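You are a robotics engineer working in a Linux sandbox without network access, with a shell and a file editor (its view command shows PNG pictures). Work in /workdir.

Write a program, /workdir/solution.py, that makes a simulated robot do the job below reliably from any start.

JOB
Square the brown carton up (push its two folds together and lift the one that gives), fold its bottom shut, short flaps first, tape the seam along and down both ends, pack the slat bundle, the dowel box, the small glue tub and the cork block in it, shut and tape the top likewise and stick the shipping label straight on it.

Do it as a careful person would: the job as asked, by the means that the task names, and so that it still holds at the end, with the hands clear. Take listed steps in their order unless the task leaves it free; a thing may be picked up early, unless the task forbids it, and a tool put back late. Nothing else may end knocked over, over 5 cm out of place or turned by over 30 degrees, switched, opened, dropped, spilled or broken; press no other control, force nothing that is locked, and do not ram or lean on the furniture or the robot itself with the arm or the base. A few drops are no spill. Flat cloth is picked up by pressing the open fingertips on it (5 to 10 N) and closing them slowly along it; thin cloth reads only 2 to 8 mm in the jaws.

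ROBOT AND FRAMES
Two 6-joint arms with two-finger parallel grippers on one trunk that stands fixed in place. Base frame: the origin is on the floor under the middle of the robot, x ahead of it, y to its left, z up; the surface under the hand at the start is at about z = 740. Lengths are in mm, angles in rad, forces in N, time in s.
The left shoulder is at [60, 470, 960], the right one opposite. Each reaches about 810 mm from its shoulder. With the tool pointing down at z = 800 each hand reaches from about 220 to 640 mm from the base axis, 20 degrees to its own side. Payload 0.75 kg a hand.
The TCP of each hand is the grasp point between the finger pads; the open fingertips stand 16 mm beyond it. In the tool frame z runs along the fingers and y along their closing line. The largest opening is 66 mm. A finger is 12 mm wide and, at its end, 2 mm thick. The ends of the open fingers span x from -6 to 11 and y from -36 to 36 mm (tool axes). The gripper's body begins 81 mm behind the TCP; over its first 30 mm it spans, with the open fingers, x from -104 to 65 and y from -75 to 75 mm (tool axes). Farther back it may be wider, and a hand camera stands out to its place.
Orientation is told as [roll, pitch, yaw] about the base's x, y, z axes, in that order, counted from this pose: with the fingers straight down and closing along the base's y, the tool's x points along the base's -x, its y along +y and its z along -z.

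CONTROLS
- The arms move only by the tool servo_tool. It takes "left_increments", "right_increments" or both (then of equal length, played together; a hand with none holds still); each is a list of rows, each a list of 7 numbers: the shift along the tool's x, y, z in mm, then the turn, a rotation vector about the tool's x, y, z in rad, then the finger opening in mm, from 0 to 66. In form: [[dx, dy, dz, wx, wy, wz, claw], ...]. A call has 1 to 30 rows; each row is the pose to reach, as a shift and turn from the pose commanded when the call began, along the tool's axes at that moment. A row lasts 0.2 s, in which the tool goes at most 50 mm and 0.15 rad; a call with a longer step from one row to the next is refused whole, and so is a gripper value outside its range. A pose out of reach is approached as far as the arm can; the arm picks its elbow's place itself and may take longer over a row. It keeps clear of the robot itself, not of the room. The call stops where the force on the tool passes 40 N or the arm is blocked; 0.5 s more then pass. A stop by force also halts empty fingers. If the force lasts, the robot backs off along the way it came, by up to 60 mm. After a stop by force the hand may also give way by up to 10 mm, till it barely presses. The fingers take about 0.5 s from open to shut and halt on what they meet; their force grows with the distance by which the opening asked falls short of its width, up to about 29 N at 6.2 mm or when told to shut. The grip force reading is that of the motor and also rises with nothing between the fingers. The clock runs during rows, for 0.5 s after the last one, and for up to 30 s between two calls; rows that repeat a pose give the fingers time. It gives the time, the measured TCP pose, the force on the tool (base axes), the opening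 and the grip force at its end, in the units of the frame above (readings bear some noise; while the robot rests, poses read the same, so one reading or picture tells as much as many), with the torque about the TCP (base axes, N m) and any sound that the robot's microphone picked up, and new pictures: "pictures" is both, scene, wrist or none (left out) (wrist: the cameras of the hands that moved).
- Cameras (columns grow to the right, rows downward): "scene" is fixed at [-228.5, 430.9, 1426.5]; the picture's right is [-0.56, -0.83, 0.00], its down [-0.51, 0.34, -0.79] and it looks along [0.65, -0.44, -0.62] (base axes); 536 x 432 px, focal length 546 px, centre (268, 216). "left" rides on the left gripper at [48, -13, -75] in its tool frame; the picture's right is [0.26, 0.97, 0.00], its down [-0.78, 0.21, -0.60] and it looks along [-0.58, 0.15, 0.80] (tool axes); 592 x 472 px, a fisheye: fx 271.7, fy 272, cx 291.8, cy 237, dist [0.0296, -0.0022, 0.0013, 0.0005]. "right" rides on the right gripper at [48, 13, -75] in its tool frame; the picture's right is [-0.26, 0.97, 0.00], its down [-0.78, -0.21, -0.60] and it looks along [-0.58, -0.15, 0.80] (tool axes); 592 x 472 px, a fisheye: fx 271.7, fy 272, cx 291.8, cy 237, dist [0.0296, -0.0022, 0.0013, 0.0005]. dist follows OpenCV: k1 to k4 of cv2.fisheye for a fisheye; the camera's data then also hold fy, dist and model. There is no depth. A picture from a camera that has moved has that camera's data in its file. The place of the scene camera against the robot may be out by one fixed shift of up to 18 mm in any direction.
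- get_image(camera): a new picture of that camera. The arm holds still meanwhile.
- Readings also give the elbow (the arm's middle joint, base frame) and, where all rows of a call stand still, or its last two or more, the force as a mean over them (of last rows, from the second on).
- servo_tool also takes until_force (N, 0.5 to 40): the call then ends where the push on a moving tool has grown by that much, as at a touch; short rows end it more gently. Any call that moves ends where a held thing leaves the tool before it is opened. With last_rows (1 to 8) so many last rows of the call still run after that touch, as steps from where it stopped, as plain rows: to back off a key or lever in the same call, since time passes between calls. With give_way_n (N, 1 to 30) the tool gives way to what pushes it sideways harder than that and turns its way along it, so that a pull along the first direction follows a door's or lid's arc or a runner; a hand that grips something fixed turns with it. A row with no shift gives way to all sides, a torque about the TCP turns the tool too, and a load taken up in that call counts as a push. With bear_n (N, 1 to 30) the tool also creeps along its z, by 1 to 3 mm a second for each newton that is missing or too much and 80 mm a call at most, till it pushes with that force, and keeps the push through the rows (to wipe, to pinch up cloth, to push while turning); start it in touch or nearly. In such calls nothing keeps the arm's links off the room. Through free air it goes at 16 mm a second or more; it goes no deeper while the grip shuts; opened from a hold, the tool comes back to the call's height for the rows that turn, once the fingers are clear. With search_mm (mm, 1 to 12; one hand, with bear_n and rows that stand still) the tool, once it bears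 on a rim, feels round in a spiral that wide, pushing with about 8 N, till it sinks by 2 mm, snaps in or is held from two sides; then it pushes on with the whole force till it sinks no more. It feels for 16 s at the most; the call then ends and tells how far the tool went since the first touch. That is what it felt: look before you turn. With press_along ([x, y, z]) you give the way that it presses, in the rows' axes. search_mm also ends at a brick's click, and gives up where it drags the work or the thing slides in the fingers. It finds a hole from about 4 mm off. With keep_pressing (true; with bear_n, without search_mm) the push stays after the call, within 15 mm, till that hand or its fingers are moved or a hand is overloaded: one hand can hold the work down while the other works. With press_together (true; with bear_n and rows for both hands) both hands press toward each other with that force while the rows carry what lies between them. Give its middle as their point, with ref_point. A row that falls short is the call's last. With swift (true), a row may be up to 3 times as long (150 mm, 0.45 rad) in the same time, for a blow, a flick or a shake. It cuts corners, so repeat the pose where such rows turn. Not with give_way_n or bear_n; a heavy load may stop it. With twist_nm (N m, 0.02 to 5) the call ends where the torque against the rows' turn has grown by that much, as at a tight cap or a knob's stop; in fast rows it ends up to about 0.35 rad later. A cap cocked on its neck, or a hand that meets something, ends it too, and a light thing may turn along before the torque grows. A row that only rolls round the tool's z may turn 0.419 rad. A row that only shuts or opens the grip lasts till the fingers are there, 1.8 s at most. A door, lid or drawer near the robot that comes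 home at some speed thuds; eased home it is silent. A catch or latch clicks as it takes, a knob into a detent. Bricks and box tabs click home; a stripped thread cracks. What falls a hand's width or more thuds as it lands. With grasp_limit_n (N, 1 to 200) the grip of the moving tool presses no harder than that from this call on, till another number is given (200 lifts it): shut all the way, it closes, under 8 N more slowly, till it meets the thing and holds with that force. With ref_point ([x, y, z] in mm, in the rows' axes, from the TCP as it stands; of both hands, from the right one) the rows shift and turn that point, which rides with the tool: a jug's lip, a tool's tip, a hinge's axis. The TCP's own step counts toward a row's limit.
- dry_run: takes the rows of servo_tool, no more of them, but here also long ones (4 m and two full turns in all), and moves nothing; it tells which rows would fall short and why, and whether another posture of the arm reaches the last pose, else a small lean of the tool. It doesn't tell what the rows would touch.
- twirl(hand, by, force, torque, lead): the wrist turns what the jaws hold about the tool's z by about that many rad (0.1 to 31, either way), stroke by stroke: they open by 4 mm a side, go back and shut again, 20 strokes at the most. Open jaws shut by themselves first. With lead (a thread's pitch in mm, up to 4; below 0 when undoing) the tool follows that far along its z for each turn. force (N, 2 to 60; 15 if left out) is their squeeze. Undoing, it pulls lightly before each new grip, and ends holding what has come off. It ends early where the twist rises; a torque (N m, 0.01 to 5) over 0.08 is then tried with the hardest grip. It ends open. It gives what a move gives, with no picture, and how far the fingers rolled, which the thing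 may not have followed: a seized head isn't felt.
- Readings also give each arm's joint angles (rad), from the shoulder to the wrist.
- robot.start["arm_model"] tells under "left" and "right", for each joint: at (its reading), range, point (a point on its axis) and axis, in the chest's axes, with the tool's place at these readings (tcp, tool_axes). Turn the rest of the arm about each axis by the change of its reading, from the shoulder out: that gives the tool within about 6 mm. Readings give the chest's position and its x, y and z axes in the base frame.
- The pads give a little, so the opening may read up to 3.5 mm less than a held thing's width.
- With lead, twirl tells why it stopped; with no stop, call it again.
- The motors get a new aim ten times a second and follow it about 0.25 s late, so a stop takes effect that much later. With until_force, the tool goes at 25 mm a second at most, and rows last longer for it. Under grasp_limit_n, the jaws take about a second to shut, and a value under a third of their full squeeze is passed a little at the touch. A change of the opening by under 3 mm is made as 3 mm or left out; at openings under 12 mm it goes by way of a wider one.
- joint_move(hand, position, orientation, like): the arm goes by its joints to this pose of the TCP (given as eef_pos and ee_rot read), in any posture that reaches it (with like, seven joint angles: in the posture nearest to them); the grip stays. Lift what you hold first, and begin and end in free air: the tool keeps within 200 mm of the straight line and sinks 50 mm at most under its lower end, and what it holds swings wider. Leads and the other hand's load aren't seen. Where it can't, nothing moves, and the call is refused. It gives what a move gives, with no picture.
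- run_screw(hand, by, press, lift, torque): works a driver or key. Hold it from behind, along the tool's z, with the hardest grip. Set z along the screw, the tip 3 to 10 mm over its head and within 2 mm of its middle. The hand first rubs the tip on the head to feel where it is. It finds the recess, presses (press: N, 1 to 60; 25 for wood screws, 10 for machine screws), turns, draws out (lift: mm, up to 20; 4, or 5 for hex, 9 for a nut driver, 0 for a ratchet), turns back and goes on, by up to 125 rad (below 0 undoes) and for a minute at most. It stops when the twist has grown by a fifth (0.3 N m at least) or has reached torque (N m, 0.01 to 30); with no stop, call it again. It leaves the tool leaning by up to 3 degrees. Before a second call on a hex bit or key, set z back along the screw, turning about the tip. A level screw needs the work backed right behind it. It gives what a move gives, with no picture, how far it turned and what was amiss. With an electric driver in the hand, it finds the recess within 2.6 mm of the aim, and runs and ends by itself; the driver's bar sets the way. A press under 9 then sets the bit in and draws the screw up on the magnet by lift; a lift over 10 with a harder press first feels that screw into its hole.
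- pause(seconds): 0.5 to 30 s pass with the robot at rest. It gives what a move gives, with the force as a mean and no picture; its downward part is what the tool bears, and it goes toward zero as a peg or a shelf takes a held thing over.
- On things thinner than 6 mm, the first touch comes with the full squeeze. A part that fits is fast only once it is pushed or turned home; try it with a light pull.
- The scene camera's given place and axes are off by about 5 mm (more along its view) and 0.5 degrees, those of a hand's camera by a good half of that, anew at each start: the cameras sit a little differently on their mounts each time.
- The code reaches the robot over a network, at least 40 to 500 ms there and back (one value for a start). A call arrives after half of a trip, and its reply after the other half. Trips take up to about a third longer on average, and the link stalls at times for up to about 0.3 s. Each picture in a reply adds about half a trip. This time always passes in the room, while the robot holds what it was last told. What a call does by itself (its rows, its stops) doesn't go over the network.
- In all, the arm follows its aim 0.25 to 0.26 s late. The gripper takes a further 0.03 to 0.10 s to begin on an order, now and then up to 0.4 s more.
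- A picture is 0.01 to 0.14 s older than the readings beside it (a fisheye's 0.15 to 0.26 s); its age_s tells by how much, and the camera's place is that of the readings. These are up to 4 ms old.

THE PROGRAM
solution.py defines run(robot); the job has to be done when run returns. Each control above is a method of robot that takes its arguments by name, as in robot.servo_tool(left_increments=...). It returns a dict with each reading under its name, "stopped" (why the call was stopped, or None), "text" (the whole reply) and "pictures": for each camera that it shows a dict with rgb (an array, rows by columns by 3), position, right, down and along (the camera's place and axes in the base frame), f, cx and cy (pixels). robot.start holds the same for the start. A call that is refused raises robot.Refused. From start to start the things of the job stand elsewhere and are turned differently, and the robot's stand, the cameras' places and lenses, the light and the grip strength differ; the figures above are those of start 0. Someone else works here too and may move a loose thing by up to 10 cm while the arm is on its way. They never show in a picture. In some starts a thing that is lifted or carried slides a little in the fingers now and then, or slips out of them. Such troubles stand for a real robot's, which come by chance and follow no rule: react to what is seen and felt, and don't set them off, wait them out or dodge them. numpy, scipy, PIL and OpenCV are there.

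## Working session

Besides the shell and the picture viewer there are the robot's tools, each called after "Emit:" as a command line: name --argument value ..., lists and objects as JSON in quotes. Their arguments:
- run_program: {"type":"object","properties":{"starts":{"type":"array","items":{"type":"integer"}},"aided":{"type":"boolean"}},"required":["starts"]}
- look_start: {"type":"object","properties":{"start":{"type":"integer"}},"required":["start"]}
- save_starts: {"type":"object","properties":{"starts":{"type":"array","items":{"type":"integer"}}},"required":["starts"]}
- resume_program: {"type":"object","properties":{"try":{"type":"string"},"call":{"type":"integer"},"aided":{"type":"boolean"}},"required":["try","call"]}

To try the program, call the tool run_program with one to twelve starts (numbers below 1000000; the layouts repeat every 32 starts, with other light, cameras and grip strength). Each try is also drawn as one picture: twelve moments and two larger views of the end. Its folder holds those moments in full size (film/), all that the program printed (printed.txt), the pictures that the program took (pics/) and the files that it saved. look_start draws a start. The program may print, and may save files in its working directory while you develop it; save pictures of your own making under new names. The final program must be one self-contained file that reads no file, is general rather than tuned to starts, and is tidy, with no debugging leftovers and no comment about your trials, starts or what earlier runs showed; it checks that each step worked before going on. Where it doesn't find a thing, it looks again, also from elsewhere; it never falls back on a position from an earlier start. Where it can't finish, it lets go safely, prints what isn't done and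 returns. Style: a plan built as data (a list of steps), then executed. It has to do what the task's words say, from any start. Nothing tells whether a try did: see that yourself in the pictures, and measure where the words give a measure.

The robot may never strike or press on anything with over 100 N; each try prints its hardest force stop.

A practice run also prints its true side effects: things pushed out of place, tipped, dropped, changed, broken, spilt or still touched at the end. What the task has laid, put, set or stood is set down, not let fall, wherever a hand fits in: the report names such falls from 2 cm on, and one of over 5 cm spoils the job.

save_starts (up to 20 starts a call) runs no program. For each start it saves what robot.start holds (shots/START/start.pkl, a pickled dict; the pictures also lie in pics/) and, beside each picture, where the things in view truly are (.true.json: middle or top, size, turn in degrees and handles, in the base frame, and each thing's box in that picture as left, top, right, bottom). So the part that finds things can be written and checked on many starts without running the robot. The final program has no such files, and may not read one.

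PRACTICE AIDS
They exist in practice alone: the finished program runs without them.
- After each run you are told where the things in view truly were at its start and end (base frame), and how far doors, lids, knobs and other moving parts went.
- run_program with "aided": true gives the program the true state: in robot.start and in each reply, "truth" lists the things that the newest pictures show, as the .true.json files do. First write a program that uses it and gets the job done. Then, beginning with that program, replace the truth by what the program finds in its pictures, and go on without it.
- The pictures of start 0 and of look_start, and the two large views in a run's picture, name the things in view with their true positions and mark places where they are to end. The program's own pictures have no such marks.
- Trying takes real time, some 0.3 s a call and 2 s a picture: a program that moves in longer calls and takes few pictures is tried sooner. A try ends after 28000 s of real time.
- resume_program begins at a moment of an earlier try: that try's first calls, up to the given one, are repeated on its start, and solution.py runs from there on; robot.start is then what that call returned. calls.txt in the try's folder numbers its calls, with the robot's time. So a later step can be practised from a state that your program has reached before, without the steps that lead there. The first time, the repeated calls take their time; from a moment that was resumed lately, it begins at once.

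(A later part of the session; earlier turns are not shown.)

Emit:
run_program --starts '[128,135,138,147,148,157,158,133,134,136,137,139]' --aided true

```text
start 128: the program ran to its end; ended at 1446 s after 682 calls; force stops 0; side effects: none; picture: runs/096_start128/film.png
truly, at the start (base frame, mm): brown carton middle [425.0, 41.0, 742.0], turned -72.0 degrees; slat bundle middle [485.0, 257.0, 755.0], turned 96.0 degrees; brown carton inside top [388.0, 29.0, 818.0], turned -72.0 degrees; dowel box middle [342.0, 241.0, 757.0], turned 29.0 degrees; small glue tub middle [594.0, 127.0, 757.0], turned -51.0 degrees; cork block middle [408.0, 394.0, 754.0], turned -35.0 degrees; shipping label middle [438.0, -535.0, 815.0], turned -85.0 degrees; brown carton back bottom flap middle [392.0, -127.0, 751.0], turned to 0.0 degrees (shut 90.0, open 0.0); brown carton front bottom flap middle [346.0, 15.0, 742.0], turned to 0.0 degrees (shut 90.0, open 0.0); brown carton left bottom flap middle [339.0, 50.0, 748.0], turned to 0.0 degrees (shut 90.0, open 0.0); brown carton back wall middle [472.0, -101.0, 751.0], turned to 178.0 degrees (shut 90.0, open 0.0); brown carton left wall middle [414.0, 75.0, 748.0], turned to 2.0 degrees (shut 90.0, open 0.0); brown carton left top flap middle [490.0, 99.0, 748.0], turned to 0.0 degrees (shut 90.0, open 0.0); brown carton front top flap middle [505.0, 67.0, 742.0], turned to 0.0 degrees (shut 90.0, open 0.0); brown carton back top flap middle [552.0, -75.0, 751.0], turned to 0.0 degrees (shut 90.0, open 0.0); red tape gun middle [488.0, -379.0, 769.0], turned 2.0 degrees
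truly, at the end (base frame, mm): brown carton middle [351.0, -123.0, 787.0], turned 145.0 degrees; shipping label middle [373.0, -90.0, 835.0], turned 55.0 degrees; label feeder middle [464.0, -533.0, 777.0], turned -85.0 degrees; red tape gun middle [491.0, -387.0, 769.0], turned -8.0 degrees; brown carton front top flap middle [372.0, -92.0, 833.0], turned to 90.1 degrees (shut 90.0, open 0.0); brown carton left top flap middle [451.0, -102.0, 829.0], turned to 89.8 degrees (shut 90.0, open 0.0); brown carton left wall middle [484.0, -122.0, 787.0], turned to 87.4 degrees (shut 90.0, open 0.0); brown carton back top flap middle [411.0, -25.0, 833.0], turned to 90.1 degrees (shut 90.0, open 0.0)
truly, parts that move: brown carton back bottom flap turns from 90 (shut) to 0 (open) degrees: 0 at the start, -6 to 90.3 on the way, 90 at the end; brown carton front bottom flap turns from 90 (shut) to 0 (open) degrees: 0 at the start, -1.5 to 90.3 on the way, 90 at the end; brown carton left bottom flap turns from 90 (shut) to 0 (open) degrees: 0 at the start, 0 to 95.7 on the way, 89.7 at the end; brown carton back wall turns from 90 (shut) to 0 (open) degrees: 178 at the start, 45 to 178 on the way, 92.6 at the end; brown carton left wall turns from 90 (shut) to 0 (open) degrees: 2 at the start, 2 to 135 on the way, 87.4 at the end; brown carton left top flap turns from 90 (shut) to 0 (open) degrees: 0 at the start, 0 to 98.3 on the way, 89.8 at the end; brown carton front top flap turns from 90 (shut) to 0 (open) degrees: 0 at the start, 0 to 90.3 on the way, 90.1 at the end; brown carton back top flap turns from 90 (shut) to 0 (open) degrees: 0 at the start, -3.6 to 90.3 on the way, 90.1 at the end

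start 135: the program ran to its end; ended at 1768 s after 802 calls; force stops 0; side effects: none; picture: runs/096_start135/film.png
truly, at the start (base frame, mm): slat bundle middle [392.0, 342.0, 755.0], turned 162.0 degrees; brown carton inside top [443.0, 125.0, 818.0], turned -90.0 degrees; dowel box middle [538.0, 524.0, 757.0], turned -123.0 degrees; small glue tub middle [534.0, 377.0, 757.0], turned -156.0 degrees; cork block middle [679.0, 153.0, 754.0], turned -161.0 degrees; shipping label middle [543.0, -395.0, 815.0], turned -90.0 degrees; brown carton back bottom flap middle [399.0, -25.0, 751.0], turned to 0.0 degrees (shut 90.0, open 0.0); brown carton left bottom flap middle [403.0, 160.0, 748.0], turned to 0.0 degrees (shut 90.0, open 0.0); brown carton right bottom flap middle [403.0, -60.0, 744.0], turned to -0.0 degrees (shut 90.0, open 0.0); brown carton front bottom flap middle [399.0, 125.0, 742.0], turned to 0.0 degrees (shut 90.0, open 0.0); brown carton left wall middle [483.0, 160.0, 748.0], turned to 2.0 degrees (shut 90.0, open 0.0); brown carton back wall middle [483.0, -25.0, 751.0], turned to 178.0 degrees (shut 90.0, open 0.0); brown carton right wall middle [483.0, -60.0, 744.0], turned to 2.0 degrees (shut 90.0, open 0.0); brown carton left top flap middle [563.0, 160.0, 748.0], turned to 0.0 degrees (shut 90.0, open 0.0); brown carton back top flap middle [567.0, -25.0, 751.0], turned to 0.0 degrees (shut 90.0, open 0.0); brown carton right top flap middle [563.0, -60.0, 744.0], turned to -0.0 degrees (shut 90.0, open 0.0)
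truly, at the end (base frame, mm): brown carton middle [441.0, -31.0, 787.0], turned 147.0 degrees; shipping label middle [460.0, 9.0, 835.0], turned 56.0 degrees; label feeder middle [569.0, -395.0, 777.0], turned -90.0 degrees; red tape gun middle [513.0, -242.0, 769.0], turned 7.0 degrees; brown carton right top flap middle [419.0, 77.0, 829.0], turned to 89.8 degrees (shut 90.0, open 0.0); brown carton right wall middle [386.0, 96.0, 787.0], turned to 87.5 degrees (shut 90.0, open 0.0); brown carton back top flap middle [498.0, 69.0, 833.0], turned to 90.1 degrees (shut 90.0, open 0.0); brown carton back wall middle [519.0, 101.0, 787.0], turned to 92.5 degrees (shut 90.0, open 0.0)
truly, parts that move: brown carton back bottom flap turns from 90 (shut) to 0 (open) degrees: 0 at the start, -6.7 to 90.3 on the way, 90 at the end; brown carton left bottom flap turns from 90 (shut) to 0 (open) degrees: 0 at the start, 0 to 96.1 on the way, 89.7 at the end; brown carton right bottom flap turns from 90 (shut) to 0 (open) degrees: -0 at the start, -0 to 99 on the way, 89.7 at the end; brown carton front bottom flap turns from 90 (shut) to 0 (open) degrees: 0 at the start, -1.5 to 90.3 on the way, 90 at the end; brown carton left wall turns from 90 (shut) to 0 (open) degrees: 2 at the start, 2 to 135 on the way, 87.5 at the end; brown carton back wall turns from 90 (shut) to 0 (open) degrees: 178 at the start, 45 to 178 on the way, 92.5 at the end; brown carton right wall turns from 90 (shut) to 0 (open) degrees: 2 at the start, 2 to 89 on the way, 87.5 at the end; brown carton left top flap turns from 90 (shut) to 0 (open) degrees: 0 at the start, 0 to 99.3 on the way, 89.8 at the end

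start 138: the program ran to its end; ended at 1111 s after 551 calls; force stops 0; side effects: none; picture: runs/096_start138/film.png
truly, at the start (base frame, mm): brown carton middle [330.0, 74.0, 742.0], turned -95.0 degrees; slat bundle middle [370.0, 307.0, 755.0], turned 158.0 degrees; brown carton inside top [290.0, 78.0, 818.0], turned -95.0 degrees; dowel box middle [331.0, 418.0, 757.0], turned -168.0 degrees; small glue tub middle [510.0, 393.0, 757.0], turned -55.0 degrees; cork block middle [574.0, 178.0, 754.0], turned 155.0 degrees; shipping label middle [503.0, -483.0, 815.0], turned -92.0 degrees; brown carton back wall middle [317.0, -75.0, 751.0], turned to 178.0 degrees (shut 90.0, open 0.0); brown carton back top flap middle [400.0, -82.0, 751.0], turned to 0.0 degrees (shut 90.0, open 0.0); brown carton back bottom flap middle [233.0, -68.0, 751.0], turned to 0.0 degrees (shut 90.0, open 0.0); brown carton front top flap middle [413.0, 67.0, 742.0], turned to 0.0 degrees (shut 90.0, open 0.0); brown carton left wall middle [333.0, 109.0, 748.0], turned to 2.0 degrees (shut 90.0, open 0.0); brown carton left top flap middle [412.0, 102.0, 748.0], turned to 0.0 degrees (shut 90.0, open 0.0); brown carton front bottom flap middle [246.0, 81.0, 742.0], turned to 0.0 degrees (shut 90.0, open 0.0); brown carton left bottom flap middle [253.0, 116.0, 748.0], turned to 0.0 degrees (shut 90.0, open 0.0); red tape gun middle [448.0, -270.0, 769.0], turned 16.0 degrees
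truly, at the end (base frame, mm): brown carton middle [359.0, -36.0, 787.0], turned 154.0 degrees; slat bundle middle [351.0, 51.0, 762.0], turned -116.0 degrees; brown carton inside top [393.0, 33.0, 748.0], turned 154.0 degrees; dowel box middle [419.0, -8.0, 764.0], turned -117.0 degrees; small glue tub middle [333.0, 20.0, 794.0], turned -2.0 degrees; cork block middle [563.0, 160.0, 765.0], turned 161.0 degrees; shipping label middle [503.0, -483.0, 815.0], turned -92.0 degrees; brown carton back top flap middle [424.0, 103.0, 872.0], turned to -0.5 degrees (shut 90.0, open 0.0); brown carton left top flap middle [492.0, -16.0, 868.0], turned to 0.0 degrees (shut 90.0, open 0.0); brown carton back wall middle [424.0, 103.0, 788.0], turned to 91.4 degrees (shut 90.0, open 0.0); brown carton left wall middle [492.0, -16.0, 788.0], turned to 88.6 degrees (shut 90.0, open 0.0); leaflet middle [761.0, 13.0, 873.0], turned -88.0 degrees; brown carton back bottom flap middle [407.0, 69.0, 742.0], turned to 89.9 degrees (shut 90.0, open 0.0); brown carton left bottom flap middle [457.0, 0.0, 746.0], turned to 89.7 degrees (shut 90.0, open 0.0); brown carton front top flap middle [359.0, -36.0, 871.0], turned to 0.9 degrees (shut 90.0, open 0.0); brown carton right top flap middle [291.0, 83.0, 867.0], turned to -0.0 degrees (shut 90.0, open 0.0)
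truly, parts that move: brown carton back wall turns from 90 (shut) to 0 (open) degrees: 178 at the start, 45 to 178 on the way, 91.4 at the end; brown carton back top flap turns from 90 (shut) to 0 (open) degrees: 0 at the start, -4.3 to 1.6 on the way, -0.5 at the end; brown carton back bottom flap turns from 90 (shut) to 0 (open) degrees: 0 at the start, -7.3 to 90.3 on the way, 89.9 at the end; brown carton front top flap turns from 90 (shut) to 0 (open) degrees: 0 at the start, 0 to 7.9 on the way, 0.9 at the end; brown carton left wall turns from 90 (shut) to 0 (open) degrees: 2 at the start, 2 to 135 on the way, 88.6 at the end; brown carton left top flap turns from 90 (shut) to 0 (open) degrees: 0 at the start, 0 to 0 on the way, 0 at the end; brown carton front bottom flap turns from 90 (shut) to 0 (open) degrees: 0 at the start, -1.5 to 90.3 on the way, 89.9 at the end; brown carton left bottom flap turns from 90 (shut) to 0 (open) degrees: 0 at the start, 0 to 90 on the way, 89.7 at the end

start 147: the program ran to its end; ended at 1542 s after 722 calls; force stops 0; side effects: none; picture: runs/096_start147/film.png
truly, at the start (base frame, mm): brown carton middle [320.0, -34.0, 742.0], turned -97.0 degrees; slat bundle middle [457.0, 171.0, 755.0], turned -9.0 degrees; brown carton inside top [281.0, -29.0, 818.0], turned -97.0 degrees; dowel box middle [517.0, 351.0, 757.0], turned -57.0 degrees; small glue tub middle [559.0, 32.0, 757.0], turned -53.0 degrees; cork block middle [354.0, 304.0, 754.0], turned -82.0 degrees; shipping label middle [509.0, -571.0, 815.0], turned -83.0 degrees; brown carton back wall middle [301.0, -182.0, 751.0], turned to 178.0 degrees (shut 90.0, open 0.0); brown carton back top flap middle [385.0, -193.0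, 751.0], turned to 0.0 degrees (shut 90.0, open 0.0); brown carton right wall middle [297.0, -217.0, 744.0], turned to 2.0 degrees (shut 90.0, open 0.0); brown carton back bottom flap middle [218.0, -172.0, 751.0], turned to 0.0 degrees (shut 90.0, open 0.0); brown carton right top flap middle [376.0, -227.0, 744.0], turned to -0.0 degrees (shut 90.0, open 0.0); brown carton right bottom flap middle [218.0, -207.0, 744.0], turned to -0.0 degrees (shut 90.0, open 0.0); brown carton front top flap middle [403.0, -44.0, 742.0], turned to 0.0 degrees (shut 90.0, open 0.0); brown carton left wall middle [325.0, 1.0, 748.0], turned to 2.0 degrees (shut 90.0, open 0.0); brown carton left top flap middle [404.0, -9.0, 748.0], turned to 0.0 degrees (shut 90.0, open 0.0)
truly, at the end (base frame, mm): brown carton middle [349.0, -112.0, 787.0], turned 140.0 degrees; shipping label middle [378.0, -78.0, 835.0], turned 50.0 degrees; red tape gun middle [502.0, -405.0, 769.0], turned -3.0 degrees; label feeder middle [534.0, -568.0, 777.0], turned -83.0 degrees; brown carton left top flap middle [453.0, -100.0, 829.0], turned to 89.8 degrees (shut 90.0, open 0.0); brown carton front top flap middle [373.0, -82.0, 833.0], turned to 90.1 degrees (shut 90.0, open 0.0); brown carton left wall middle [483.0, -124.0, 787.0], turned to 89.1 degrees (shut 90.0, open 0.0); brown carton back top flap middle [421.0, -22.0, 833.0], turned to 90.1 degrees (shut 90.0, open 0.0)
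truly, parts that move: brown carton back wall turns from 90 (shut) to 0 (open) degrees: 178 at the start, 45 to 178 on the way, 90.9 at the end; brown carton back top flap turns from 90 (shut) to 0 (open) degrees: 0 at the start, -4.1 to 90.3 on the way, 90.1 at the end; brown carton right wall turns from 90 (shut) to 0 (open) degrees: 2 at the start, 2 to 89.1 on the way, 89.1 at the end; brown carton back bottom flap turns from 90 (shut) to 0 (open) degrees: 0 at the start, -7.8 to 90.3 on the way, 90 at the end; brown carton right top flap turns from 90 (shut) to 0 (open) degrees: -0 at the start, -0.3 to 100.8 on the way, 89.8 at the end; brown carton right bottom flap turns from 90 (shut) to 0 (open) degrees: -0 at the start, -0 to 94.1 on the way, 89.7 at the end; brown carton front top flap turns from 90 (shut) to 0 (open) degrees: 0 at the start, -0.3 to 90.3 on the way, 90.1 at the end; brown carton left wall turns from 90 (shut) to 0 (open) degrees: 2 at the start, 2 to 135 on the way, 89.1 at the end

start 148: the program ran to its end; ended at 152 s after 68 calls; force stops 0; side effects: none; picture: runs/096_start148/film.png
truly, at the start (base frame, mm): brown carton middle [359.0, 31.0, 742.0], turned -105.0 degrees; slat bundle middle [279.0, 285.0, 755.0], turned -89.0 degrees; brown carton inside top [320.0, 41.0, 818.0], turned -105.0 degrees; dowel box middle [607.0, 399.0, 757.0], turned 48.0 degrees; small glue tub middle [503.0, 197.0, 757.0], turned 47.0 degrees; cork block middle [592.0, 205.0, 754.0], turned -82.0 degrees; shipping label middle [329.0, -475.0, 815.0], turned -97.0 degrees; brown carton back wall middle [320.0, -114.0, 751.0], turned to 178.0 degrees (shut 90.0, open 0.0); brown carton back top flap middle [401.0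, -135.0, 751.0], turned to 0.0 degrees (shut 90.0, open 0.0); brown carton back bottom flap middle [239.0, -92.0, 751.0], turned to 0.0 degrees (shut 90.0, open 0.0); brown carton left wall middle [368.0, 65.0, 748.0], turned to 2.0 degrees (shut 90.0, open 0.0); brown carton left bottom flap middle [291.0, 86.0, 748.0], turned to 0.0 degrees (shut 90.0, open 0.0); brown carton front top flap middle [440.0, 10.0, 742.0], turned to 0.0 degrees (shut 90.0, open 0.0); brown carton left top flap middle [445.0, 44.0, 748.0], turned to 0.0 degrees (shut 90.0, open 0.0); brown carton front bottom flap middle [278.0, 53.0, 742.0], turned to 0.0 degrees (shut 90.0, open 0.0); red tape gun middle [440.0, -283.0, 769.0], turned -3.0 degrees
truly, at the end (base frame, mm): brown carton middle [359.0, 31.0, 742.0], turned -105.0 degrees; slat bundle middle [279.0, 285.0, 755.0], turned -89.0 degrees; brown carton inside top [320.0, 41.0, 818.0], turned -105.0 degrees; dowel box middle [607.0, 399.0, 757.0], turned 48.0 degrees; small glue tub middle [503.0, 197.0, 757.0], turned 47.0 degrees; cork block middle [592.0, 205.0, 754.0], turned -82.0 degrees; shipping label middle [329.0, -475.0, 815.0], turned -97.0 degrees; red tape gun middle [440.0, -283.0, 769.0], turned -3.0 degrees; brown carton back top flap middle [401.0, -135.0, 751.0], turned to 0.0 degrees (shut 90.0, open 0.0); brown carton left top flap middle [445.0, 44.0, 748.0], turned to 0.0 degrees (shut 90.0, open 0.0); leaflet middle [741.0, 1.0, 873.0], turned -90.0 degrees; brown carton left wall middle [368.0, 65.0, 748.0], turned to 2.0 degrees (shut 90.0, open 0.0); brown carton front top flap middle [440.0, 10.0, 742.0], turned to 0.0 degrees (shut 90.0, open 0.0); brown carton back wall middle [320.0, -114.0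, 751.0], turned to 178.0 degrees (shut 90.0, open 0.0); brown carton left bottom flap middle [291.0, 86.0, 748.0], turned to 0.0 degrees (shut 90.0, open 0.0); label feeder middle [355.0, -478.0, 777.0], turned -97.0 degrees
truly, parts that move: brown carton back wall turns from 90 (shut) to 0 (open) degrees: 178 at the start, 178 to 178 on the way, 178 at the end; brown carton back top flap turns from 90 (shut) to 0 (open) degrees: 0 at the start, 0 to 0 on the way, 0 at the end; brown carton back bottom flap turns from 90 (shut) to 0 (open) degrees: 0 at the start, 0 to 0 on the way, 0 at the end; brown carton left wall turns from 90 (shut) to 0 (open) degrees: 2 at the start, 2 to 2 on the way, 2 at the end; brown carton left bottom flap turns from 90 (shut) to 0 (open) degrees: 0 at the start, 0 to 0 on the way, 0 at the end; brown carton front top flap turns from 90 (shut) to 0 (open) degrees: 0 at the start, 0 to 0 on the way, 0 at the end; brown carton left top flap turns from 90 (shut) to 0 (open) degrees: 0 at the start, 0 to 0 on the way, 0 at the end; brown carton front bottom flap turns from 90 (shut) to 0 (open) degrees: 0 at the start, 0 to 0 on the way, 0 at the end

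start 157: the program ran to its end; ended at 1135 s after 502 calls; force stops 0; side effects: none; picture: runs/096_start157/film.png
truly, at the start (base frame, mm): brown carton middle [434.0, 49.0, 742.0], turned -85.0 degrees; slat bundle middle [601.0, 235.0, 755.0], turned -178.0 degrees; brown carton inside top [395.0, 46.0, 818.0], turned -85.0 degrees; dowel box middle [449.0, 251.0, 757.0], turned -52.0 degrees; small glue tub middle [623.0, 342.0, 757.0], turned -123.0 degrees; cork block middle [516.0, 387.0, 754.0], turned -1.0 degrees; shipping label middle [520.0, -482.0, 815.0], turned -56.0 degrees; brown carton back bottom flap middle [363.0, -107.0, 751.0], turned to 0.0 degrees (shut 90.0, open 0.0); brown carton front bottom flap middle [351.0, 43.0, 742.0], turned to 0.0 degrees (shut 90.0, open 0.0); brown carton back wall middle [447.0, -100.0, 751.0], turned to 178.0 degrees (shut 90.0, open 0.0); brown carton left bottom flap middle [352.0, 78.0, 748.0], turned to 0.0 degrees (shut 90.0, open 0.0); brown carton left wall middle [432.0, 84.0, 748.0], turned to 2.0 degrees (shut 90.0, open 0.0); brown carton back top flap middle [530.0, -93.0, 751.0], turned to 0.0 degrees (shut 90.0, open 0.0); brown carton front top flap middle [518.0, 56.0, 742.0], turned to 0.0 degrees (shut 90.0, open 0.0); brown carton left top flap middle [511.0, 91.0, 748.0], turned to 0.0 degrees (shut 90.0, open 0.0); red tape gun middle [563.0, -278.0, 769.0], turned -2.0 degrees
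truly, at the end (base frame, mm): brown carton middle [380.0, -31.0, 788.0], turned 157.0 degrees; slat bundle middle [601.0, 235.0, 755.0], turned -178.0 degrees; dowel box middle [610.0, 140.0, 757.0], turned -45.0 degrees; small glue tub middle [623.0, 342.0, 757.0], turned -123.0 degrees; cork block middle [516.0, 387.0, 754.0], turned -1.0 degrees; shipping label middle [520.0, -482.0, 815.0], turned -56.0 degrees; brown carton front top flap middle [380.0, -30.0, 871.0], turned to 0.6 degrees (shut 90.0, open 0.0); brown carton right top flap middle [305.0, 85.0, 867.0], turned to -0.0 degrees (shut 90.0, open 0.0); brown carton left top flap middle [510.0, -3.0, 867.0], turned to 0.0 degrees (shut 90.0, open 0.0); brown carton front bottom flap middle [395.0, 4.0, 742.0], turned to 90.0 degrees (shut 90.0, open 0.0); brown carton right wall middle [305.0, 86.0, 787.0], turned to 87.4 degrees (shut 90.0, open 0.0); brown carton back top flap middle [435.0, 113.0, 871.0], turned to -0.3 degrees (shut 90.0, open 0.0); brown carton left wall middle [510.0, -3.0, 787.0], turned to 87.4 degrees (shut 90.0, open 0.0); brown carton right bottom flap middle [340.0, 72.0, 745.0], turned to 89.7 degrees (shut 90.0, open 0.0); brown carton left bottom flap middle [474.0, 10.0, 745.0], turned to 89.7 degrees (shut 90.0, open 0.0); brown carton back bottom flap middle [420.0, 78.0, 742.0], turned to 90.0 degrees (shut 90.0, open 0.0)
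truly, parts that move: brown carton back bottom flap turns from 90 (shut) to 0 (open) degrees: 0 at the start, -7.6 to 90.3 on the way, 90 at the end; brown carton front bottom flap turns from 90 (shut) to 0 (open) degrees: 0 at the start, -1.5 to 90.3 on the way, 90 at the end; brown carton back wall turns from 90 (shut) to 0 (open) degrees: 178 at the start, 45 to 178 on the way, 92.6 at the end; brown carton left bottom flap turns from 90 (shut) to 0 (open) degrees: 0 at the start, 0 to 92.9 on the way, 89.7 at the end; brown carton left wall turns from 90 (shut) to 0 (open) degrees: 2 at the start, 2 to 135 on the way, 87.4 at the end; brown carton back top flap turns from 90 (shut) to 0 (open) degrees: 0 at the start, -5 to 2 on the way, -0.3 at the end; brown carton front top flap turns from 90 (shut) to 0 (open) degrees: 0 at the start, 0 to 7.8 on the way, 0.6 at the end; brown carton left top flap turns from 90 (shut) to 0 (open) degrees: 0 at the start, 0 to 0 on the way, 0 at the end

start 158: the program ran to its end; ended at 1571 s after 832 calls; force stops 0; side effects: none; picture: runs/096_start158/film.png
truly, at the start (base frame, mm): brown carton middle [436.0, 163.0, 742.0], turned -66.0 degrees; slat bundle middle [508.0, 407.0, 755.0], turned -158.0 degrees; brown carton inside top [400.0, 147.0, 818.0], turned -66.0 degrees; dowel box middle [536.0, 547.0, 757.0], turned 15.0 degrees; small glue tub middle [696.0, 169.0, 757.0], turned -161.0 degrees; cork block middle [649.0, 368.0, 754.0], turned -150.0 degrees; shipping label middle [481.0, -422.0, 815.0], turned -86.0 degrees; brown carton back bottom flap middle [421.0, -8.0, 751.0], turned to 0.0 degrees (shut 90.0, open 0.0); brown carton left wall middle [422.0, 195.0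, 748.0], turned to 2.0 degrees (shut 90.0, open 0.0); brown carton back wall middle [497.0, 26.0, 751.0], turned to 178.0 degrees (shut 90.0, open 0.0); brown carton front bottom flap middle [359.0, 129.0, 742.0], turned to 0.0 degrees (shut 90.0, open 0.0); brown carton left bottom flap middle [349.0, 162.0, 748.0], turned to 0.0 degrees (shut 90.0, open 0.0); brown carton left top flap middle [495.0, 228.0, 748.0], turned to 0.0 degrees (shut 90.0, open 0.0); brown carton front top flap middle [512.0, 197.0, 742.0], turned to 0.0 degrees (shut 90.0, open 0.0); brown carton back top flap middle [574.0, 60.0, 751.0], turned to 0.0 degrees (shut 90.0, open 0.0); red tape gun middle [566.0, -226.0, 769.0], turned 11.0 degrees
truly, at the end (base frame, mm): brown carton middle [439.0, -27.0, 787.0], turned 148.0 degrees; brown carton inside top [480.0, 38.0, 748.0], turned 148.0 degrees; shipping label middle [469.0, 0.0, 835.0], turned 58.0 degrees; label feeder middle [507.0, -420.0, 777.0], turned -86.0 degrees; red tape gun middle [570.0, -228.0, 769.0], turned 8.0 degrees; brown carton right top flap middle [416.0, 80.0, 829.0], turned to 89.8 degrees (shut 90.0, open 0.0); brown carton right wall middle [383.0, 99.0, 787.0], turned to 87.7 degrees (shut 90.0, open 0.0); brown carton back top flap middle [496.0, 73.0, 833.0], turned to 90.1 degrees (shut 90.0, open 0.0); brown carton back wall middle [516.0, 106.0, 787.0], turned to 92.3 degrees (shut 90.0, open 0.0)
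truly, parts that move: brown carton back bottom flap turns from 90 (shut) to 0 (open) degrees: 0 at the start, -6 to 90.3 on the way, 90 at the end; brown carton left wall turns from 90 (shut) to 0 (open) degrees: 2 at the start, 2 to 135 on the way, 87.7 at the end; brown carton back wall turns from 90 (shut) to 0 (open) degrees: 178 at the start, 45 to 178 on the way, 92.3 at the end; brown carton front bottom flap turns from 90 (shut) to 0 (open) degrees: 0 at the start, -1.5 to 90.3 on the way, 90 at the end; brown carton left bottom flap turns from 90 (shut) to 0 (open) degrees: 0 at the start, 0 to 95.5 on the way, 89.7 at the end; brown carton left top flap turns from 90 (shut) to 0 (open) degrees: 0 at the start, 0 to 98.4 on the way, 89.8 at the end; brown carton front top flap turns from 90 (shut) to 0 (open) degrees: 0 at the start, -1 to 90.3 on the way, 90.1 at the end; brown carton back top flap turns from 90 (shut) to 0 (open) degrees: 0 at the start, -3.1 to 90.3 on the way, 90.1 at the end

start 133: the program ran to its end; ended at 1602 s after 854 calls; force stops 0; side effects: none; picture: runs/096_start133/film.png
truly, at the start (base frame, mm): brown carton middle [445.0, 234.0, 742.0], turned -76.0 degrees; slat bundle middle [466.0, 394.0, 755.0], turned 177.0 degrees; brown carton inside top [407.0, 224.0, 818.0], turned -76.0 degrees; dowel box middle [420.0, 503.0, 757.0], turned -86.0 degrees; small glue tub middle [696.0, 239.0, 757.0], turned 92.0 degrees; cork block middle [682.0, 426.0, 754.0], turned 79.0 degrees; shipping label middle [610.0, -351.0, 815.0], turned -93.0 degrees; brown carton back bottom flap middle [399.0, 68.0, 751.0], turned to 0.0 degrees (shut 90.0, open 0.0); brown carton left wall middle [437.0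, 268.0, 748.0], turned to 2.0 degrees (shut 90.0, open 0.0); brown carton left bottom flap middle [359.0, 249.0, 748.0], turned to 0.0 degrees (shut 90.0, open 0.0); brown carton left top flap middle [514.0, 287.0, 748.0], turned to 0.0 degrees (shut 90.0, open 0.0); brown carton back wall middle [481.0, 88.0, 751.0], turned to 178.0 degrees (shut 90.0, open 0.0); brown carton front bottom flap middle [364.0, 214.0, 742.0], turned to 0.0 degrees (shut 90.0, open 0.0); brown carton front top flap middle [527.0, 254.0, 742.0], turned to 0.0 degrees (shut 90.0, open 0.0); brown carton back top flap middle [562.0, 108.0, 751.0], turned to 0.0 degrees (shut 90.0, open 0.0)
truly, at the end (base frame, mm): brown carton middle [435.0, -27.0, 787.0], turned 147.0 degrees; brown carton inside top [477.0, 37.0, 748.0], turned 147.0 degrees; shipping label middle [452.0, 14.0, 835.0], turned 57.0 degrees; label feeder middle [636.0, -352.0, 777.0], turned -93.0 degrees; brown carton right top flap middle [413.0, 80.0, 829.0], turned to 89.8 degrees (shut 90.0, open 0.0); brown carton right wall middle [381.0, 100.0, 787.0], turned to 87.7 degrees (shut 90.0, open 0.0); brown carton back top flap middle [493.0, 73.0, 833.0], turned to 90.1 degrees (shut 90.0, open 0.0); brown carton back wall middle [514.0, 105.0, 787.0], turned to 92.3 degrees (shut 90.0, open 0.0); red tape gun middle [608.0, -201.0, 769.0], turned 4.0 degrees
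truly, parts that move: brown carton back bottom flap turns from 90 (shut) to 0 (open) degrees: 0 at the start, -4.6 to 90.3 on the way, 90 at the end; brown carton left wall turns from 90 (shut) to 0 (open) degrees: 2 at the start, 2 to 135 on the way, 87.7 at the end; brown carton left bottom flap turns from 90 (shut) to 0 (open) degrees: 0 at the start, 0 to 96.2 on the way, 89.7 at the end; brown carton left top flap turns from 90 (shut) to 0 (open) degrees: 0 at the start, 0 to 96.5 on the way, 89.8 at the end; brown carton back wall turns from 90 (shut) to 0 (open) degrees: 178 at the start, 45 to 178 on the way, 92.3 at the end; brown carton front bottom flap turns from 90 (shut) to 0 (open) degrees: 0 at the start, -1.5 to 90.3 on the way, 90 at the end; brown carton front top flap turns from 90 (shut) to 0 (open) degrees: 0 at the start, 0 to 90.3 on the way, 90.1 at the end; brown carton back top flap turns from 90 (shut) to 0 (open) degrees: 0 at the start, -3.2 to 90.3 on the way, 90.1 at the end

start 134: the program ran to its end; ended at 1547 s after 809 calls; force stops 0; side effects: none; picture: runs/096_start134/film.png
truly, at the start (base frame, mm): brown carton middle [432.0, 159.0, 742.0], turned -96.0 degrees; slat bundle middle [372.0, 364.0, 755.0], turned -10.0 degrees; brown carton inside top [393.0, 163.0, 818.0], turned -96.0 degrees; dowel box middle [328.0, 547.0, 757.0], turned -101.0 degrees; small glue tub middle [505.0, 551.0, 757.0], turned 64.0 degrees; cork block middle [518.0, 361.0, 754.0], turned 89.0 degrees; shipping label middle [482.0, -364.0, 815.0], turned -117.0 degrees; brown carton back bottom flap middle [335.0, 18.0, 751.0], turned to 0.0 degrees (shut 90.0, open 0.0); brown carton back wall middle [418.0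, 10.0, 751.0], turned to 178.0 degrees (shut 90.0, open 0.0); brown carton front bottom flap middle [349.0, 167.0, 742.0], turned to 0.0 degrees (shut 90.0, open 0.0); brown carton left bottom flap middle [356.0, 202.0, 748.0], turned to 0.0 degrees (shut 90.0, open 0.0); brown carton back top flap middle [501.0, 2.0, 751.0], turned to 0.0 degrees (shut 90.0, open 0.0); brown carton left wall middle [436.0, 194.0, 748.0], turned to 2.0 degrees (shut 90.0, open 0.0); red tape gun middle [457.0, -187.0, 769.0], turned 8.0 degrees; brown carton front top flap middle [516.0, 151.0, 742.0], turned to 0.0 degrees (shut 90.0, open 0.0); brown carton left top flap middle [515.0, 186.0, 748.0], turned to 0.0 degrees (shut 90.0, open 0.0)
truly, at the end (base frame, mm): brown carton middle [424.0, -16.0, 787.0], turned 148.0 degrees; brown carton inside top [465.0, 49.0, 748.0], turned 148.0 degrees; shipping label middle [451.0, 17.0, 835.0], turned -122.0 degrees; label feeder middle [505.0, -376.0, 777.0], turned -117.0 degrees; red tape gun middle [457.0, -185.0, 769.0], turned 8.0 degrees; brown carton right top flap middle [401.0, 91.0, 829.0], turned to 89.8 degrees (shut 90.0, open 0.0); brown carton right wall middle [369.0, 110.0, 787.0], turned to 87.7 degrees (shut 90.0, open 0.0); brown carton back top flap middle [481.0, 84.0, 833.0], turned to 90.1 degrees (shut 90.0, open 0.0); brown carton back wall middle [502.0, 117.0, 787.0], turned to 92.3 degrees (shut 90.0, open 0.0)
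truly, parts that move: brown carton back bottom flap turns from 90 (shut) to 0 (open) degrees: 0 at the start, -6 to 90.3 on the way, 90 at the end; brown carton back wall turns from 90 (shut) to 0 (open) degrees: 178 at the start, 45 to 178 on the way, 92.3 at the end; brown carton front bottom flap turns from 90 (shut) to 0 (open) degrees: 0 at the start, -1.5 to 90.3 on the way, 90 at the end; brown carton left bottom flap turns from 90 (shut) to 0 (open) degrees: 0 at the start, 0 to 96.1 on the way, 89.7 at the end; brown carton back top flap turns from 90 (shut) to 0 (open) degrees: 0 at the start, -4.1 to 90.3 on the way, 90.1 at the end; brown carton left wall turns from 90 (shut) to 0 (open) degrees: 2 at the start, 2 to 135 on the way, 87.7 at the end; brown carton front top flap turns from 90 (shut) to 0 (open) degrees: 0 at the start, 0 to 90.3 on the way, 90.1 at the end; brown carton left top flap turns from 90 (shut) to 0 (open) degrees: 0 at the start, 0 to 99.3 on the way, 89.8 at the end

start 136: the program ran to its end; ended at 1684 s after 783 calls; force stops 0; side effects: none; picture: runs/096_start136/film.png
truly, at the start (base frame, mm): slat bundle middle [480.0, 361.0, 755.0], turned 142.0 degrees; brown carton inside top [464.0, 53.0, 818.0], turned -113.0 degrees; dowel box middle [372.0, 490.0, 757.0], turned 159.0 degrees; small glue tub middle [350.0, 337.0, 757.0], turned 3.0 degrees; cork block middle [605.0, 232.0, 754.0], turned -62.0 degrees; shipping label middle [552.0, -498.0, 815.0], turned -68.0 degrees; brown carton back bottom flap middle [365.0, -68.0, 751.0], turned to 0.0 degrees (shut 90.0, open 0.0); brown carton back wall middle [442.0, -100.0, 751.0], turned to 178.0 degrees (shut 90.0, open 0.0);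 brown carton front bottom flap middle [423.0, 71.0, 742.0], turned to 0.0 degrees (shut 90.0, open 0.0); brown carton left bottom flap middle [440.0, 101.0, 748.0], turned to 0.0 degrees (shut 90.0, open 0.0); brown carton back top flap middle [520.0, -132.0, 751.0], turned to 0.0 degrees (shut 90.0, open 0.0); brown carton left wall middle [514.0, 71.0, 748.0], turned to 2.0 degrees (shut 90.0, open 0.0); brown carton front top flap middle [578.0, 6.0, 742.0], turned to 0.0 degrees (shut 90.0, open 0.0); brown carton left top flap middle [588.0, 40.0, 748.0], turned to 0.0 degrees (shut 90.0, open 0.0); red tape gun middle [512.0, -306.0, 769.0], turned 1.0 degrees
truly, at the end (base frame, mm): brown carton middle [364.0, -120.0, 787.0], turned 141.0 degrees; brown carton inside top [413.0, -60.0, 748.0], turned 141.0 degrees; shipping label middle [389.0, -88.0, 835.0], turned 53.0 degrees; red tape gun middle [519.0, -313.0, 769.0], turned 4.0 degrees; label feeder middle [576.0, -488.0, 777.0], turned -68.0 degrees; brown carton left top flap middle [467.0, -106.0, 829.0], turned to 89.8 degrees (shut 90.0, open 0.0); brown carton front top flap middle [389.0, -90.0, 833.0], turned to 90.1 degrees (shut 90.0, open 0.0); brown carton left wall middle [497.0, -129.0, 787.0], turned to 87.4 degrees (shut 90.0, open 0.0); brown carton back top flap middle [432.0, -27.0, 833.0], turned to 90.1 degrees (shut 90.0, open 0.0)
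truly, parts that move: brown carton back bottom flap turns from 90 (shut) to 0 (open) degrees: 0 at the start, -6.8 to 90.3 on the way, 90 at the end; brown carton back wall turns from 90 (shut) to 0 (open) degrees: 178 at the start, 45 to 178 on the way, 92.6 at the end; brown carton front bottom flap turns from 90 (shut) to 0 (open) degrees: 0 at the start, -1.5 to 90.3 on the way, 90 at the end; brown carton left bottom flap turns from 90 (shut) to 0 (open) degrees: 0 at the start, 0 to 94.8 on the way, 89.7 at the end; brown carton back top flap turns from 90 (shut) to 0 (open) degrees: 0 at the start, -2.3 to 90.3 on the way, 90.1 at the end; brown carton left wall turns from 90 (shut) to 0 (open) degrees: 2 at the start, 2 to 135 on the way, 87.4 at the end; brown carton front top flap turns from 90 (shut) to 0 (open) degrees: 0 at the start, -1.4 to 90.3 on the way, 90.1 at the end; brown carton left top flap turns from 90 (shut) to 0 (open) degrees: 0 at the start, 0 to 96.5 on the way, 89.8 at the end

start 137: the program ran to its end; ended at 1527 s after 781 calls; force stops 0; side effects: none; picture: runs/096_start137/film.png
truly, at the start (base frame, mm): brown carton middle [516.0, -37.0, 742.0], turned -92.0 degrees; slat bundle middle [433.0, 175.0, 755.0], turned -1.0 degrees; brown carton inside top [476.0, -36.0, 818.0], turned -92.0 degrees; dowel box middle [434.0, 341.0, 757.0], turned 102.0 degrees; small glue tub middle [639.0, 296.0, 757.0], turned 82.0 degrees; cork block middle [571.0, 196.0, 754.0], turned 129.0 degrees; shipping label middle [534.0, -564.0, 815.0], turned -117.0 degrees; brown carton back bottom flap middle [426.0, -184.0, 751.0], turned to 0.0 degrees (shut 90.0, open 0.0); brown carton front bottom flap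 middle [432.0, -34.0, 742.0], turned to 0.0 degrees (shut 90.0, open 0.0); brown carton left bottom flap middle [437.0, 1.0, 748.0], turned to 0.0 degrees (shut 90.0, open 0.0); brown carton back wall middle [510.0, -187.0, 751.0], turned to 178.0 degrees (shut 90.0, open 0.0); brown carton left wall middle [517.0, -2.0, 748.0], turned to 2.0 degrees (shut 90.0, open 0.0); brown carton back top flap middle [594.0, -190.0, 751.0], turned to 0.0 degrees (shut 90.0, open 0.0); brown carton front top flap middle [600.0, -40.0, 742.0], turned to 0.0 degrees (shut 90.0, open 0.0); brown carton left top flap middle [597.0, -5.0, 748.0], turned to 0.0 degrees (shut 90.0, open 0.0); red tape gun middle [509.0, -398.0, 769.0], turned -3.0 degrees
truly, at the end (base frame, mm): brown carton middle [365.0, -133.0, 787.0], turned 145.0 degrees; shipping label middle [388.0, -96.0, 835.0], turned -125.0 degrees; red tape gun middle [510.0, -404.0, 769.0], turned -10.0 degrees; label feeder middle [557.0, -576.0, 777.0], turned -117.0 degrees; brown carton front top flap middle [387.0, -101.0, 833.0], turned to 90.1 degrees (shut 90.0, open 0.0); brown carton left top flap middle [466.0, -112.0, 829.0], turned to 89.8 degrees (shut 90.0, open 0.0); brown carton left wall middle [498.0, -132.0, 787.0], turned to 87.4 degrees (shut 90.0, open 0.0); brown carton back top flap middle [427.0, -35.0, 833.0], turned to 90.1 degrees (shut 90.0, open 0.0)
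truly, parts that move: brown carton back bottom flap turns from 90 (shut) to 0 (open) degrees: 0 at the start, -8.3 to 90.3 on the way, 90 at the end; brown carton front bottom flap turns from 90 (shut) to 0 (open) degrees: 0 at the start, -1.5 to 90.3 on the way, 90 at the end; brown carton left bottom flap turns from 90 (shut) to 0 (open) degrees: 0 at the start, 0 to 94.4 on the way, 89.7 at the end; brown carton back wall turns from 90 (shut) to 0 (open) degrees: 178 at the start, 45 to 178 on the way, 92.6 at the end; brown carton left wall turns from 90 (shut) to 0 (open) degrees: 2 at the start, 2 to 135 on the way, 87.4 at the end; brown carton back top flap turns from 90 (shut) to 0 (open) degrees: 0 at the start, -3.9 to 90.3 on the way, 90.1 at the end; brown carton front top flap turns from 90 (shut) to 0 (open) degrees: 0 at the start, -0.5 to 90.3 on the way, 90.1 at the end; brown carton left top flap turns from 90 (shut) to 0 (open) degrees: 0 at the start, 0 to 98.9 on the way, 89.8 at the end

start 139: the program ran to its end; ended at 1141 s after 533 calls; force stops 2, the hardest at 40 N; side effects: none; picture: runs/096_start139/film.png
truly, at the start (base frame, mm): brown carton middle [483.0, 25.0, 742.0], turned -90.0 degrees; slat bundle middle [356.0, 212.0, 755.0], turned 102.0 degrees; brown carton inside top [443.0, 25.0, 818.0], turned -90.0 degrees; dowel box middle [557.0, 235.0, 757.0], turned -69.0 degrees; small glue tub middle [613.0, 369.0, 757.0], turned -81.0 degrees; cork block middle [678.0, 191.0, 754.0], turned 74.0 degrees; shipping label middle [543.0, -495.0, 815.0], turned -90.0 degrees; brown carton back bottom flap middle [399.0, -125.0, 751.0], turned to 0.0 degrees (shut 90.0, open 0.0); brown carton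 front bottom flap middle [399.0, 25.0, 742.0], turned to 0.0 degrees (shut 90.0, open 0.0); brown carton left bottom flap middle [403.0, 60.0, 748.0], turned to 0.0 degrees (shut 90.0, open 0.0); brown carton back wall middle [483.0, -125.0, 751.0], turned to 178.0 degrees (shut 90.0, open 0.0); brown carton left wall middle [483.0, 60.0, 748.0], turned to 2.0 degrees (shut 90.0, open 0.0); brown carton back top flap middle [567.0, -125.0, 751.0], turned to 0.0 degrees (shut 90.0, open 0.0)
truly, at the end (base frame, mm): brown carton middle [360.0, -33.0, 787.0], turned 152.0 degrees; slat bundle middle [354.0, 57.0, 762.0], turned 62.0 degrees; dowel box middle [419.0, -5.0, 764.0], turned -119.0 degrees; small glue tub middle [337.0, 26.0, 794.0], turned -118.0 degrees; cork block middle [678.0, 191.0, 754.0], turned 74.0 degrees; shipping label middle [543.0, -495.0, 815.0], turned -90.0 degrees; brown carton back top flap middle [427.0, 105.0, 871.0], turned to -0.6 degrees (shut 90.0, open 0.0); brown carton back wall middle [427.0, 105.0, 787.0], turned to 92.5 degrees (shut 90.0, open 0.0); brown carton left top flap middle [492.0, -17.0, 867.0], turned to 0.0 degrees (shut 90.0, open 0.0); brown carton left wall middle [492.0, -17.0, 787.0], turned to 87.5 degrees (shut 90.0, open 0.0); leaflet middle [847.0, -50.0, 873.0], turned -90.0 degrees; brown carton back bottom flap middle [409.0, 71.0, 742.0], turned to 90.1 degrees (shut 90.0, open 0.0); brown carton left bottom flap middle [457.0, 0.0, 746.0], turned to 89.8 degrees (shut 90.0, open 0.0); brown carton front bottom flap middle [378.0, 1.0, 742.0], turned to 90.1 degrees (shut 90.0, open 0.0); brown carton right top flap middle [295.0, 89.0, 867.0], turned to -0.0 degrees (shut 90.0, open 0.0); brown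 carton front top flap middle [360.0, -33.0, 871.0], turned to 0.5 degrees (shut 90.0, open 0.0)
truly, parts that move: brown carton back bottom flap turns from 90 (shut) to 0 (open) degrees: 0 at the start, -6.5 to 90.3 on the way, 90.1 at the end; brown carton front bottom flap turns from 90 (shut) to 0 (open) degrees: 0 at the start, -1.5 to 90.3 on the way, 90.1 at the end; brown carton left bottom flap turns from 90 (shut) to 0 (open) degrees: 0 at the start, 0 to 96 on the way, 89.8 at the end; brown carton back wall turns from 90 (shut) to 0 (open) degrees: 178 at the start, 45 to 178 on the way, 92.5 at the end; brown carton left wall turns from 90 (shut) to 0 (open) degrees: 2 at the start, 2 to 135 on the way, 87.5 at the end; brown carton back top flap turns from 90 (shut) to 0 (open) degrees: 0 at the start, -2.6 to 1.9 on the way, -0.6 at the end; brown carton left top flap turns from 90 (shut) to 0 (open) degrees: 0 at the start, 0 to 0 on the way, 0 at the end; brown carton front top flap turns from 90 (shut) to 0 (open) degrees: 0 at the start, 0 to 8.5 on the way, 0.5 at the end
```

```bash
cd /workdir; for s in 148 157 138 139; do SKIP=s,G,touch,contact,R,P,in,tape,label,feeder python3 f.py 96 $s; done
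```

```text
==096_start157
<survey 46>; spot dowel 5.8 610., 140., 135; gr dowel 51.1 8.4 1.2 0.6 -0.4; down 0 0 -2 | 1 0 3; <make_room 71>; <square_up 103>; L#106 cork 51 0.68 519 392 749 y178 e 3 4 -5 y-1; <keep_room 106>; <stand_up 127>; <fold_short_flaps 144>; <fold_front_flap 170>; C#175 265 0.63 419 -88 863 y-35 c87 16 91 91 90 TRUE 418 -87 862 y-35 c87 16 90 90 90 -5 0 7 0 a0; <fold_back_flap 181>; gr gun 21.6 33.3 1.8 -1.4 -0.6; C#222 132 0.60 420 -85 866 y-36 c89 90 90 89 90 TRUE 420 -83 862 y-35 c87 90 90 90 90 -5 0 4 0 a3; <tape_seam 265>; down -1 0 0 | 3 0 4; <put_back 275>; Trying to shut and tape the bottom: the tape does not cover the whole seam.; <start_afresh 331>; <fold_back_flap 358>; gr gun 21.6 32.9 0.8 1 0.2; <tape_seam 440>; down -1 0 1 | 4 2 4; <put_back 451>; <check_tape 465>; L#468 cork 67 0.70 517 392 750 y179 e 1 5 -4 y0; <keep_room 468>; <park 471>; ! 487 right hand out of reach, approached as far as the arm can: row 3 row 3: the arm would meet the robot's body; short by 16.0 mm and 0.0 rad; Trying to turn the carton over: out of reach.; REFUSED 488 joint_move it found no way there; nothing moved 0.86 0.7 0 2.25 2.92 1.29 1.61; ! 493 right hand out of reach, approached as far as the arm can: row 4 row 4: the arm would meet the robot's body; short by 14.0 mm and 0.0 rad; Trying to turn the carton over: out of reach.; REFUSED 494 joint_move it found no way ther 0.84 0.65 0 2.33 2.91 1.36 1.6; NOT DONE turn the carton over

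==096_start138
<survey 46>; spot gun 5.2 455., -315., 0; gr gun 21.8 32.9 -1.8 0.5 0.3; down -1 0 2 | 3 1 2; <make_room 75>; C#82 68 0.41 316 -2 746 y-96 c2 0 0 0 0 e0.6; C#92 92 0.41 355 8 747 y-84 c2 0 0 0 0 e1.0; <swivel 92>; slide 170; C#100 58 0.39 354 9 746 y-84 c2 0 0 0 0 e1.0; <square_up 124>; <keep_room 127>; <stand_up 151>; <fold_short_flaps 167>; <fold_front_flap 191>; C#196 135 0.56 385 -73 862 y-34 c89 15 90 91 90 TRUE 386 -73 861 y-34 c89 16 90 90 90 -4 0 8 0 a1; <fold_back_flap 202>; gr gun 21.8 32.9 -0.8 0.6 -0.8; <tape_seam 276>; down -3 0 2 | 2 3 3; <put_back 286>; <check_tape 299>; <keep_room 302>; <park 304>; <turn_over 323>; <park 326>; gr slat 45.8 22.8 -0.3 0 -0.9; down -1 0 -4 | 0 -1 3; <slat 360>; L#369 dowel 50 0.75 328 416 753 y-168 e 0 -1 -4 y1; L#372 dowel 51 0.75 328 416 753 y-168 e 0 -1 -4 y1; gr dowel 50.8 9.3 -2 0.1 0.2; down -1 -2 0 | -1 1 0; <dowel 391>; gr tub 53.7 8.9 -1.1 -0 -0.5; down -1 -1 -2 | -1 0 0; <tub 422>; gr cork 49.5 9.6 -1.7 1.5 -0.6; ! 441 row 1 left hand: the held thing left the tool; Trying to pack the cork block: row 1 left hand: the held thing left the tool; the commanded pose is now the measured one.; L#465 cork -10 0.25 605 91 756 y-16 e 0 -12 -9 y0 TILT; <start_afresh 465>; L#468 cork -11 0.26 603 91 756 y-16 e -1 -11 -9 y-0 TILT; L#472 cork -7 0.23 618 96 752 y-15 e 14 -7 -13 y1 TILT; L#476 cork 8 0.41 616 98 755 y-19 e 11 -4 -10 y-3 TILT; L#478 cork 9 0.41 616 98 755 y-19 e 11 -4 -10 y-3 TILT; L#483 cork -4 0.29 569 156 751 y-19 e 11 -1 -14 y0 TILT; L#485 cork -7 0.28 569 156 751 y-20 e 11 -1 -14 y-0 TILT; L#489 cork -6 0.31 560 145 758 y-20 e 2 -12 -7 y-1 TILT; L#493 cork 12 0.42 555 145 755 y-19 e -3 -12 -10 y0 TILT; L#496 cork -8 0.28 565 167 755 y-18 e 7 10 -10 y1 TILT; L#498 cork -5 0.29 564 168 755 y-18 e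 6 11 -10 y1 TILT; L#502 cork 8 0.37 562 143 755 y-21 e 4 -14 -10 y-1 TILT; L#505 cork -1 0.31 560 151 755 y-18 e 2 -5 -10 y1 TILT; L#507 cork -2 0.30 560 151 755 y-18 e 2 -5 -10 y1 TILT; L#511 cork 16 0.43 565 142 755 y-20 e 7 -15 -10 y-1 TILT; L#515 cork -7 0.27 560 152 756 y-19 e 1 -5 -9 y1 TILT; L#517 cork -7 0.27 559 152 756 y-19 e 1 -5 -9 y1 TILT; L#522 cork 15 0.42 565 142 754 y-21 e 7 -15 -11 y-1 TILT; L#526 cork -6 0.28 560 152 756 y-19 e 2 -5 -9 y1 TILT; L#528 cork -6 0.28 560 151 757 y-19 e 2 -5 -8 y1 TILT; L#532 cork 16 0.42 565 142 755 y-20 e 7 -14 -10 y-1 TILT; L#535 cork -5 0.28 559 152 757 y-19 e 1 -5 -8 y1 TILT; L#537 cork -6 0.28 559 152 756 y-19 e 1 -5 -9 y1 TILT; L#541 cork 14 0.41 565 142 754 y-21 e 7 -14 -11 y-1 TILT; L#544 cork -6 0.28 559 152 757 y-19 e 1 -5 -8 y1 TILT; Trying to pack the cork block: the cork does not stay in the hand.; NOT DONE pack the cork block

==096_start139
<survey 46>; spot slat 8.0 385., 265., 90; gr slat 45.4 22.8 -0.8 0.6 -0.4; down 0 0 -1 | 1 0 1; spot gun 10.0 605., -340., -15; gr gun 21.7 32.7 -0.6 -0.6 -0.7; down 1 0 1 | 2 1 1; <make_room 100>; C#124 61 0.41 489 -37 761 y-91 c13 1 0 1 0 e1.0; <square_up 135>; <keep_room 138>; <stand_up 159>; C#174 331 0.68 411 -73 863 y-34 c87 -1 93 6 57 TRUE 412 -73 861 y-34 c88 -2 93 -2 56 1 0 1 0 a0; <fold_short_flaps 174>; ! 193 row 11 left hand: the held thing left the tool; <fold_front_flap 201>; C#206 160 0.61 409 -80 862 y-31 c88 15 90 91 90 TRUE 409 -79 861 y-31 c88 17 90 90 90 -2 0 8 0 a1; C#212 303 0.75 410 -79 862 y-31 c88 91 90 90 90 TRUE 409 -78 861 y-31 c87 90 90 90 90 0 0 8 0 a1; <fold_back_flap 212>; gr gun 21.7 32.8 0.5 0.3 0.1; <tape_seam 290>; down -7 2 2 | 1 0 2; <put_back 303>; <check_tape 314>; <keep_room 317>; <park 321>; <turn_over 340>; <park 343>; gr slat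 45.4 22.5 -0.6 0.4 0.2; C#363 168 0.56 397 37 791 y-28 c95 0 0 -1 3 TRUE 398 34 788 y-28 c92 -1 0 0 0 90 90 90 90 a1; down 0 0 2 | 1 0 0; <slat 376>; gr dowel 51.0 8.7 -1.4 0.9 0.2; down 1 1 -1 | 0 1 0; <dowel 410>; gr tub 54.0 8.7 -0.1 0.2 0.3; down 1 1 0 | -1 -1 0; <tub 450>; spot cork 8.0 485., 315., 0; ! 475 row 2 left hand: the force on the tool passed its limit at 40 N the readings are from after the stop; stop #475 l 680 197 773 err 1.5 -0.4 7.3 -0.3 -0.2 -0.3 F -6 1 4 w 65.9 0.1; stop #475 r 374 -424 1022 err 1 -1.6 5.6 -0.1 -1.2 -0.6 F -1 -0 0 w 31.6 0.1; Trying to pack the cork block: row 2 left hand: the force on the tool passed its limit at 40 N the readings are from after the stop; the commanded pose is now the measured one.; L#500 feeder 34 0.58 552 -502 815 y-88 e 3 -7 0 y2; <start_afresh 500>; spot cork 8.0 485., 315., 0; ! 524 row 2 left hand: the force on the tool passed its limit at 40 N the readings are from after the stop; stop #524 l 680 198 773 err 1.7 0.2 7.6 -0.5 -0 -0 F -4 2 3 w 65.9 0.0; stop #524 r 371 -424 1014 err -1.2 -1.5 -2.8 -0.3 0.2 -0.3 F 1 -0 -1 w 65.7 0.0; Trying to pack the cork block: row 2 left hand: the force on the tool passed its limit at 40 N the readings are from after the stop; the commanded pose is now the measured one.; NOT DONE pack the cork blockTraceback (most recent call last):
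  File "/workdir/f.py", line 12, in <module>
    if w[0] == 'F' and min(map(float, w[2::3])) > .35: continue
                       ~~~^^^^^^^^^^^^^^^^^^^^^
ValueError: could not convert string to float: 'left'
```

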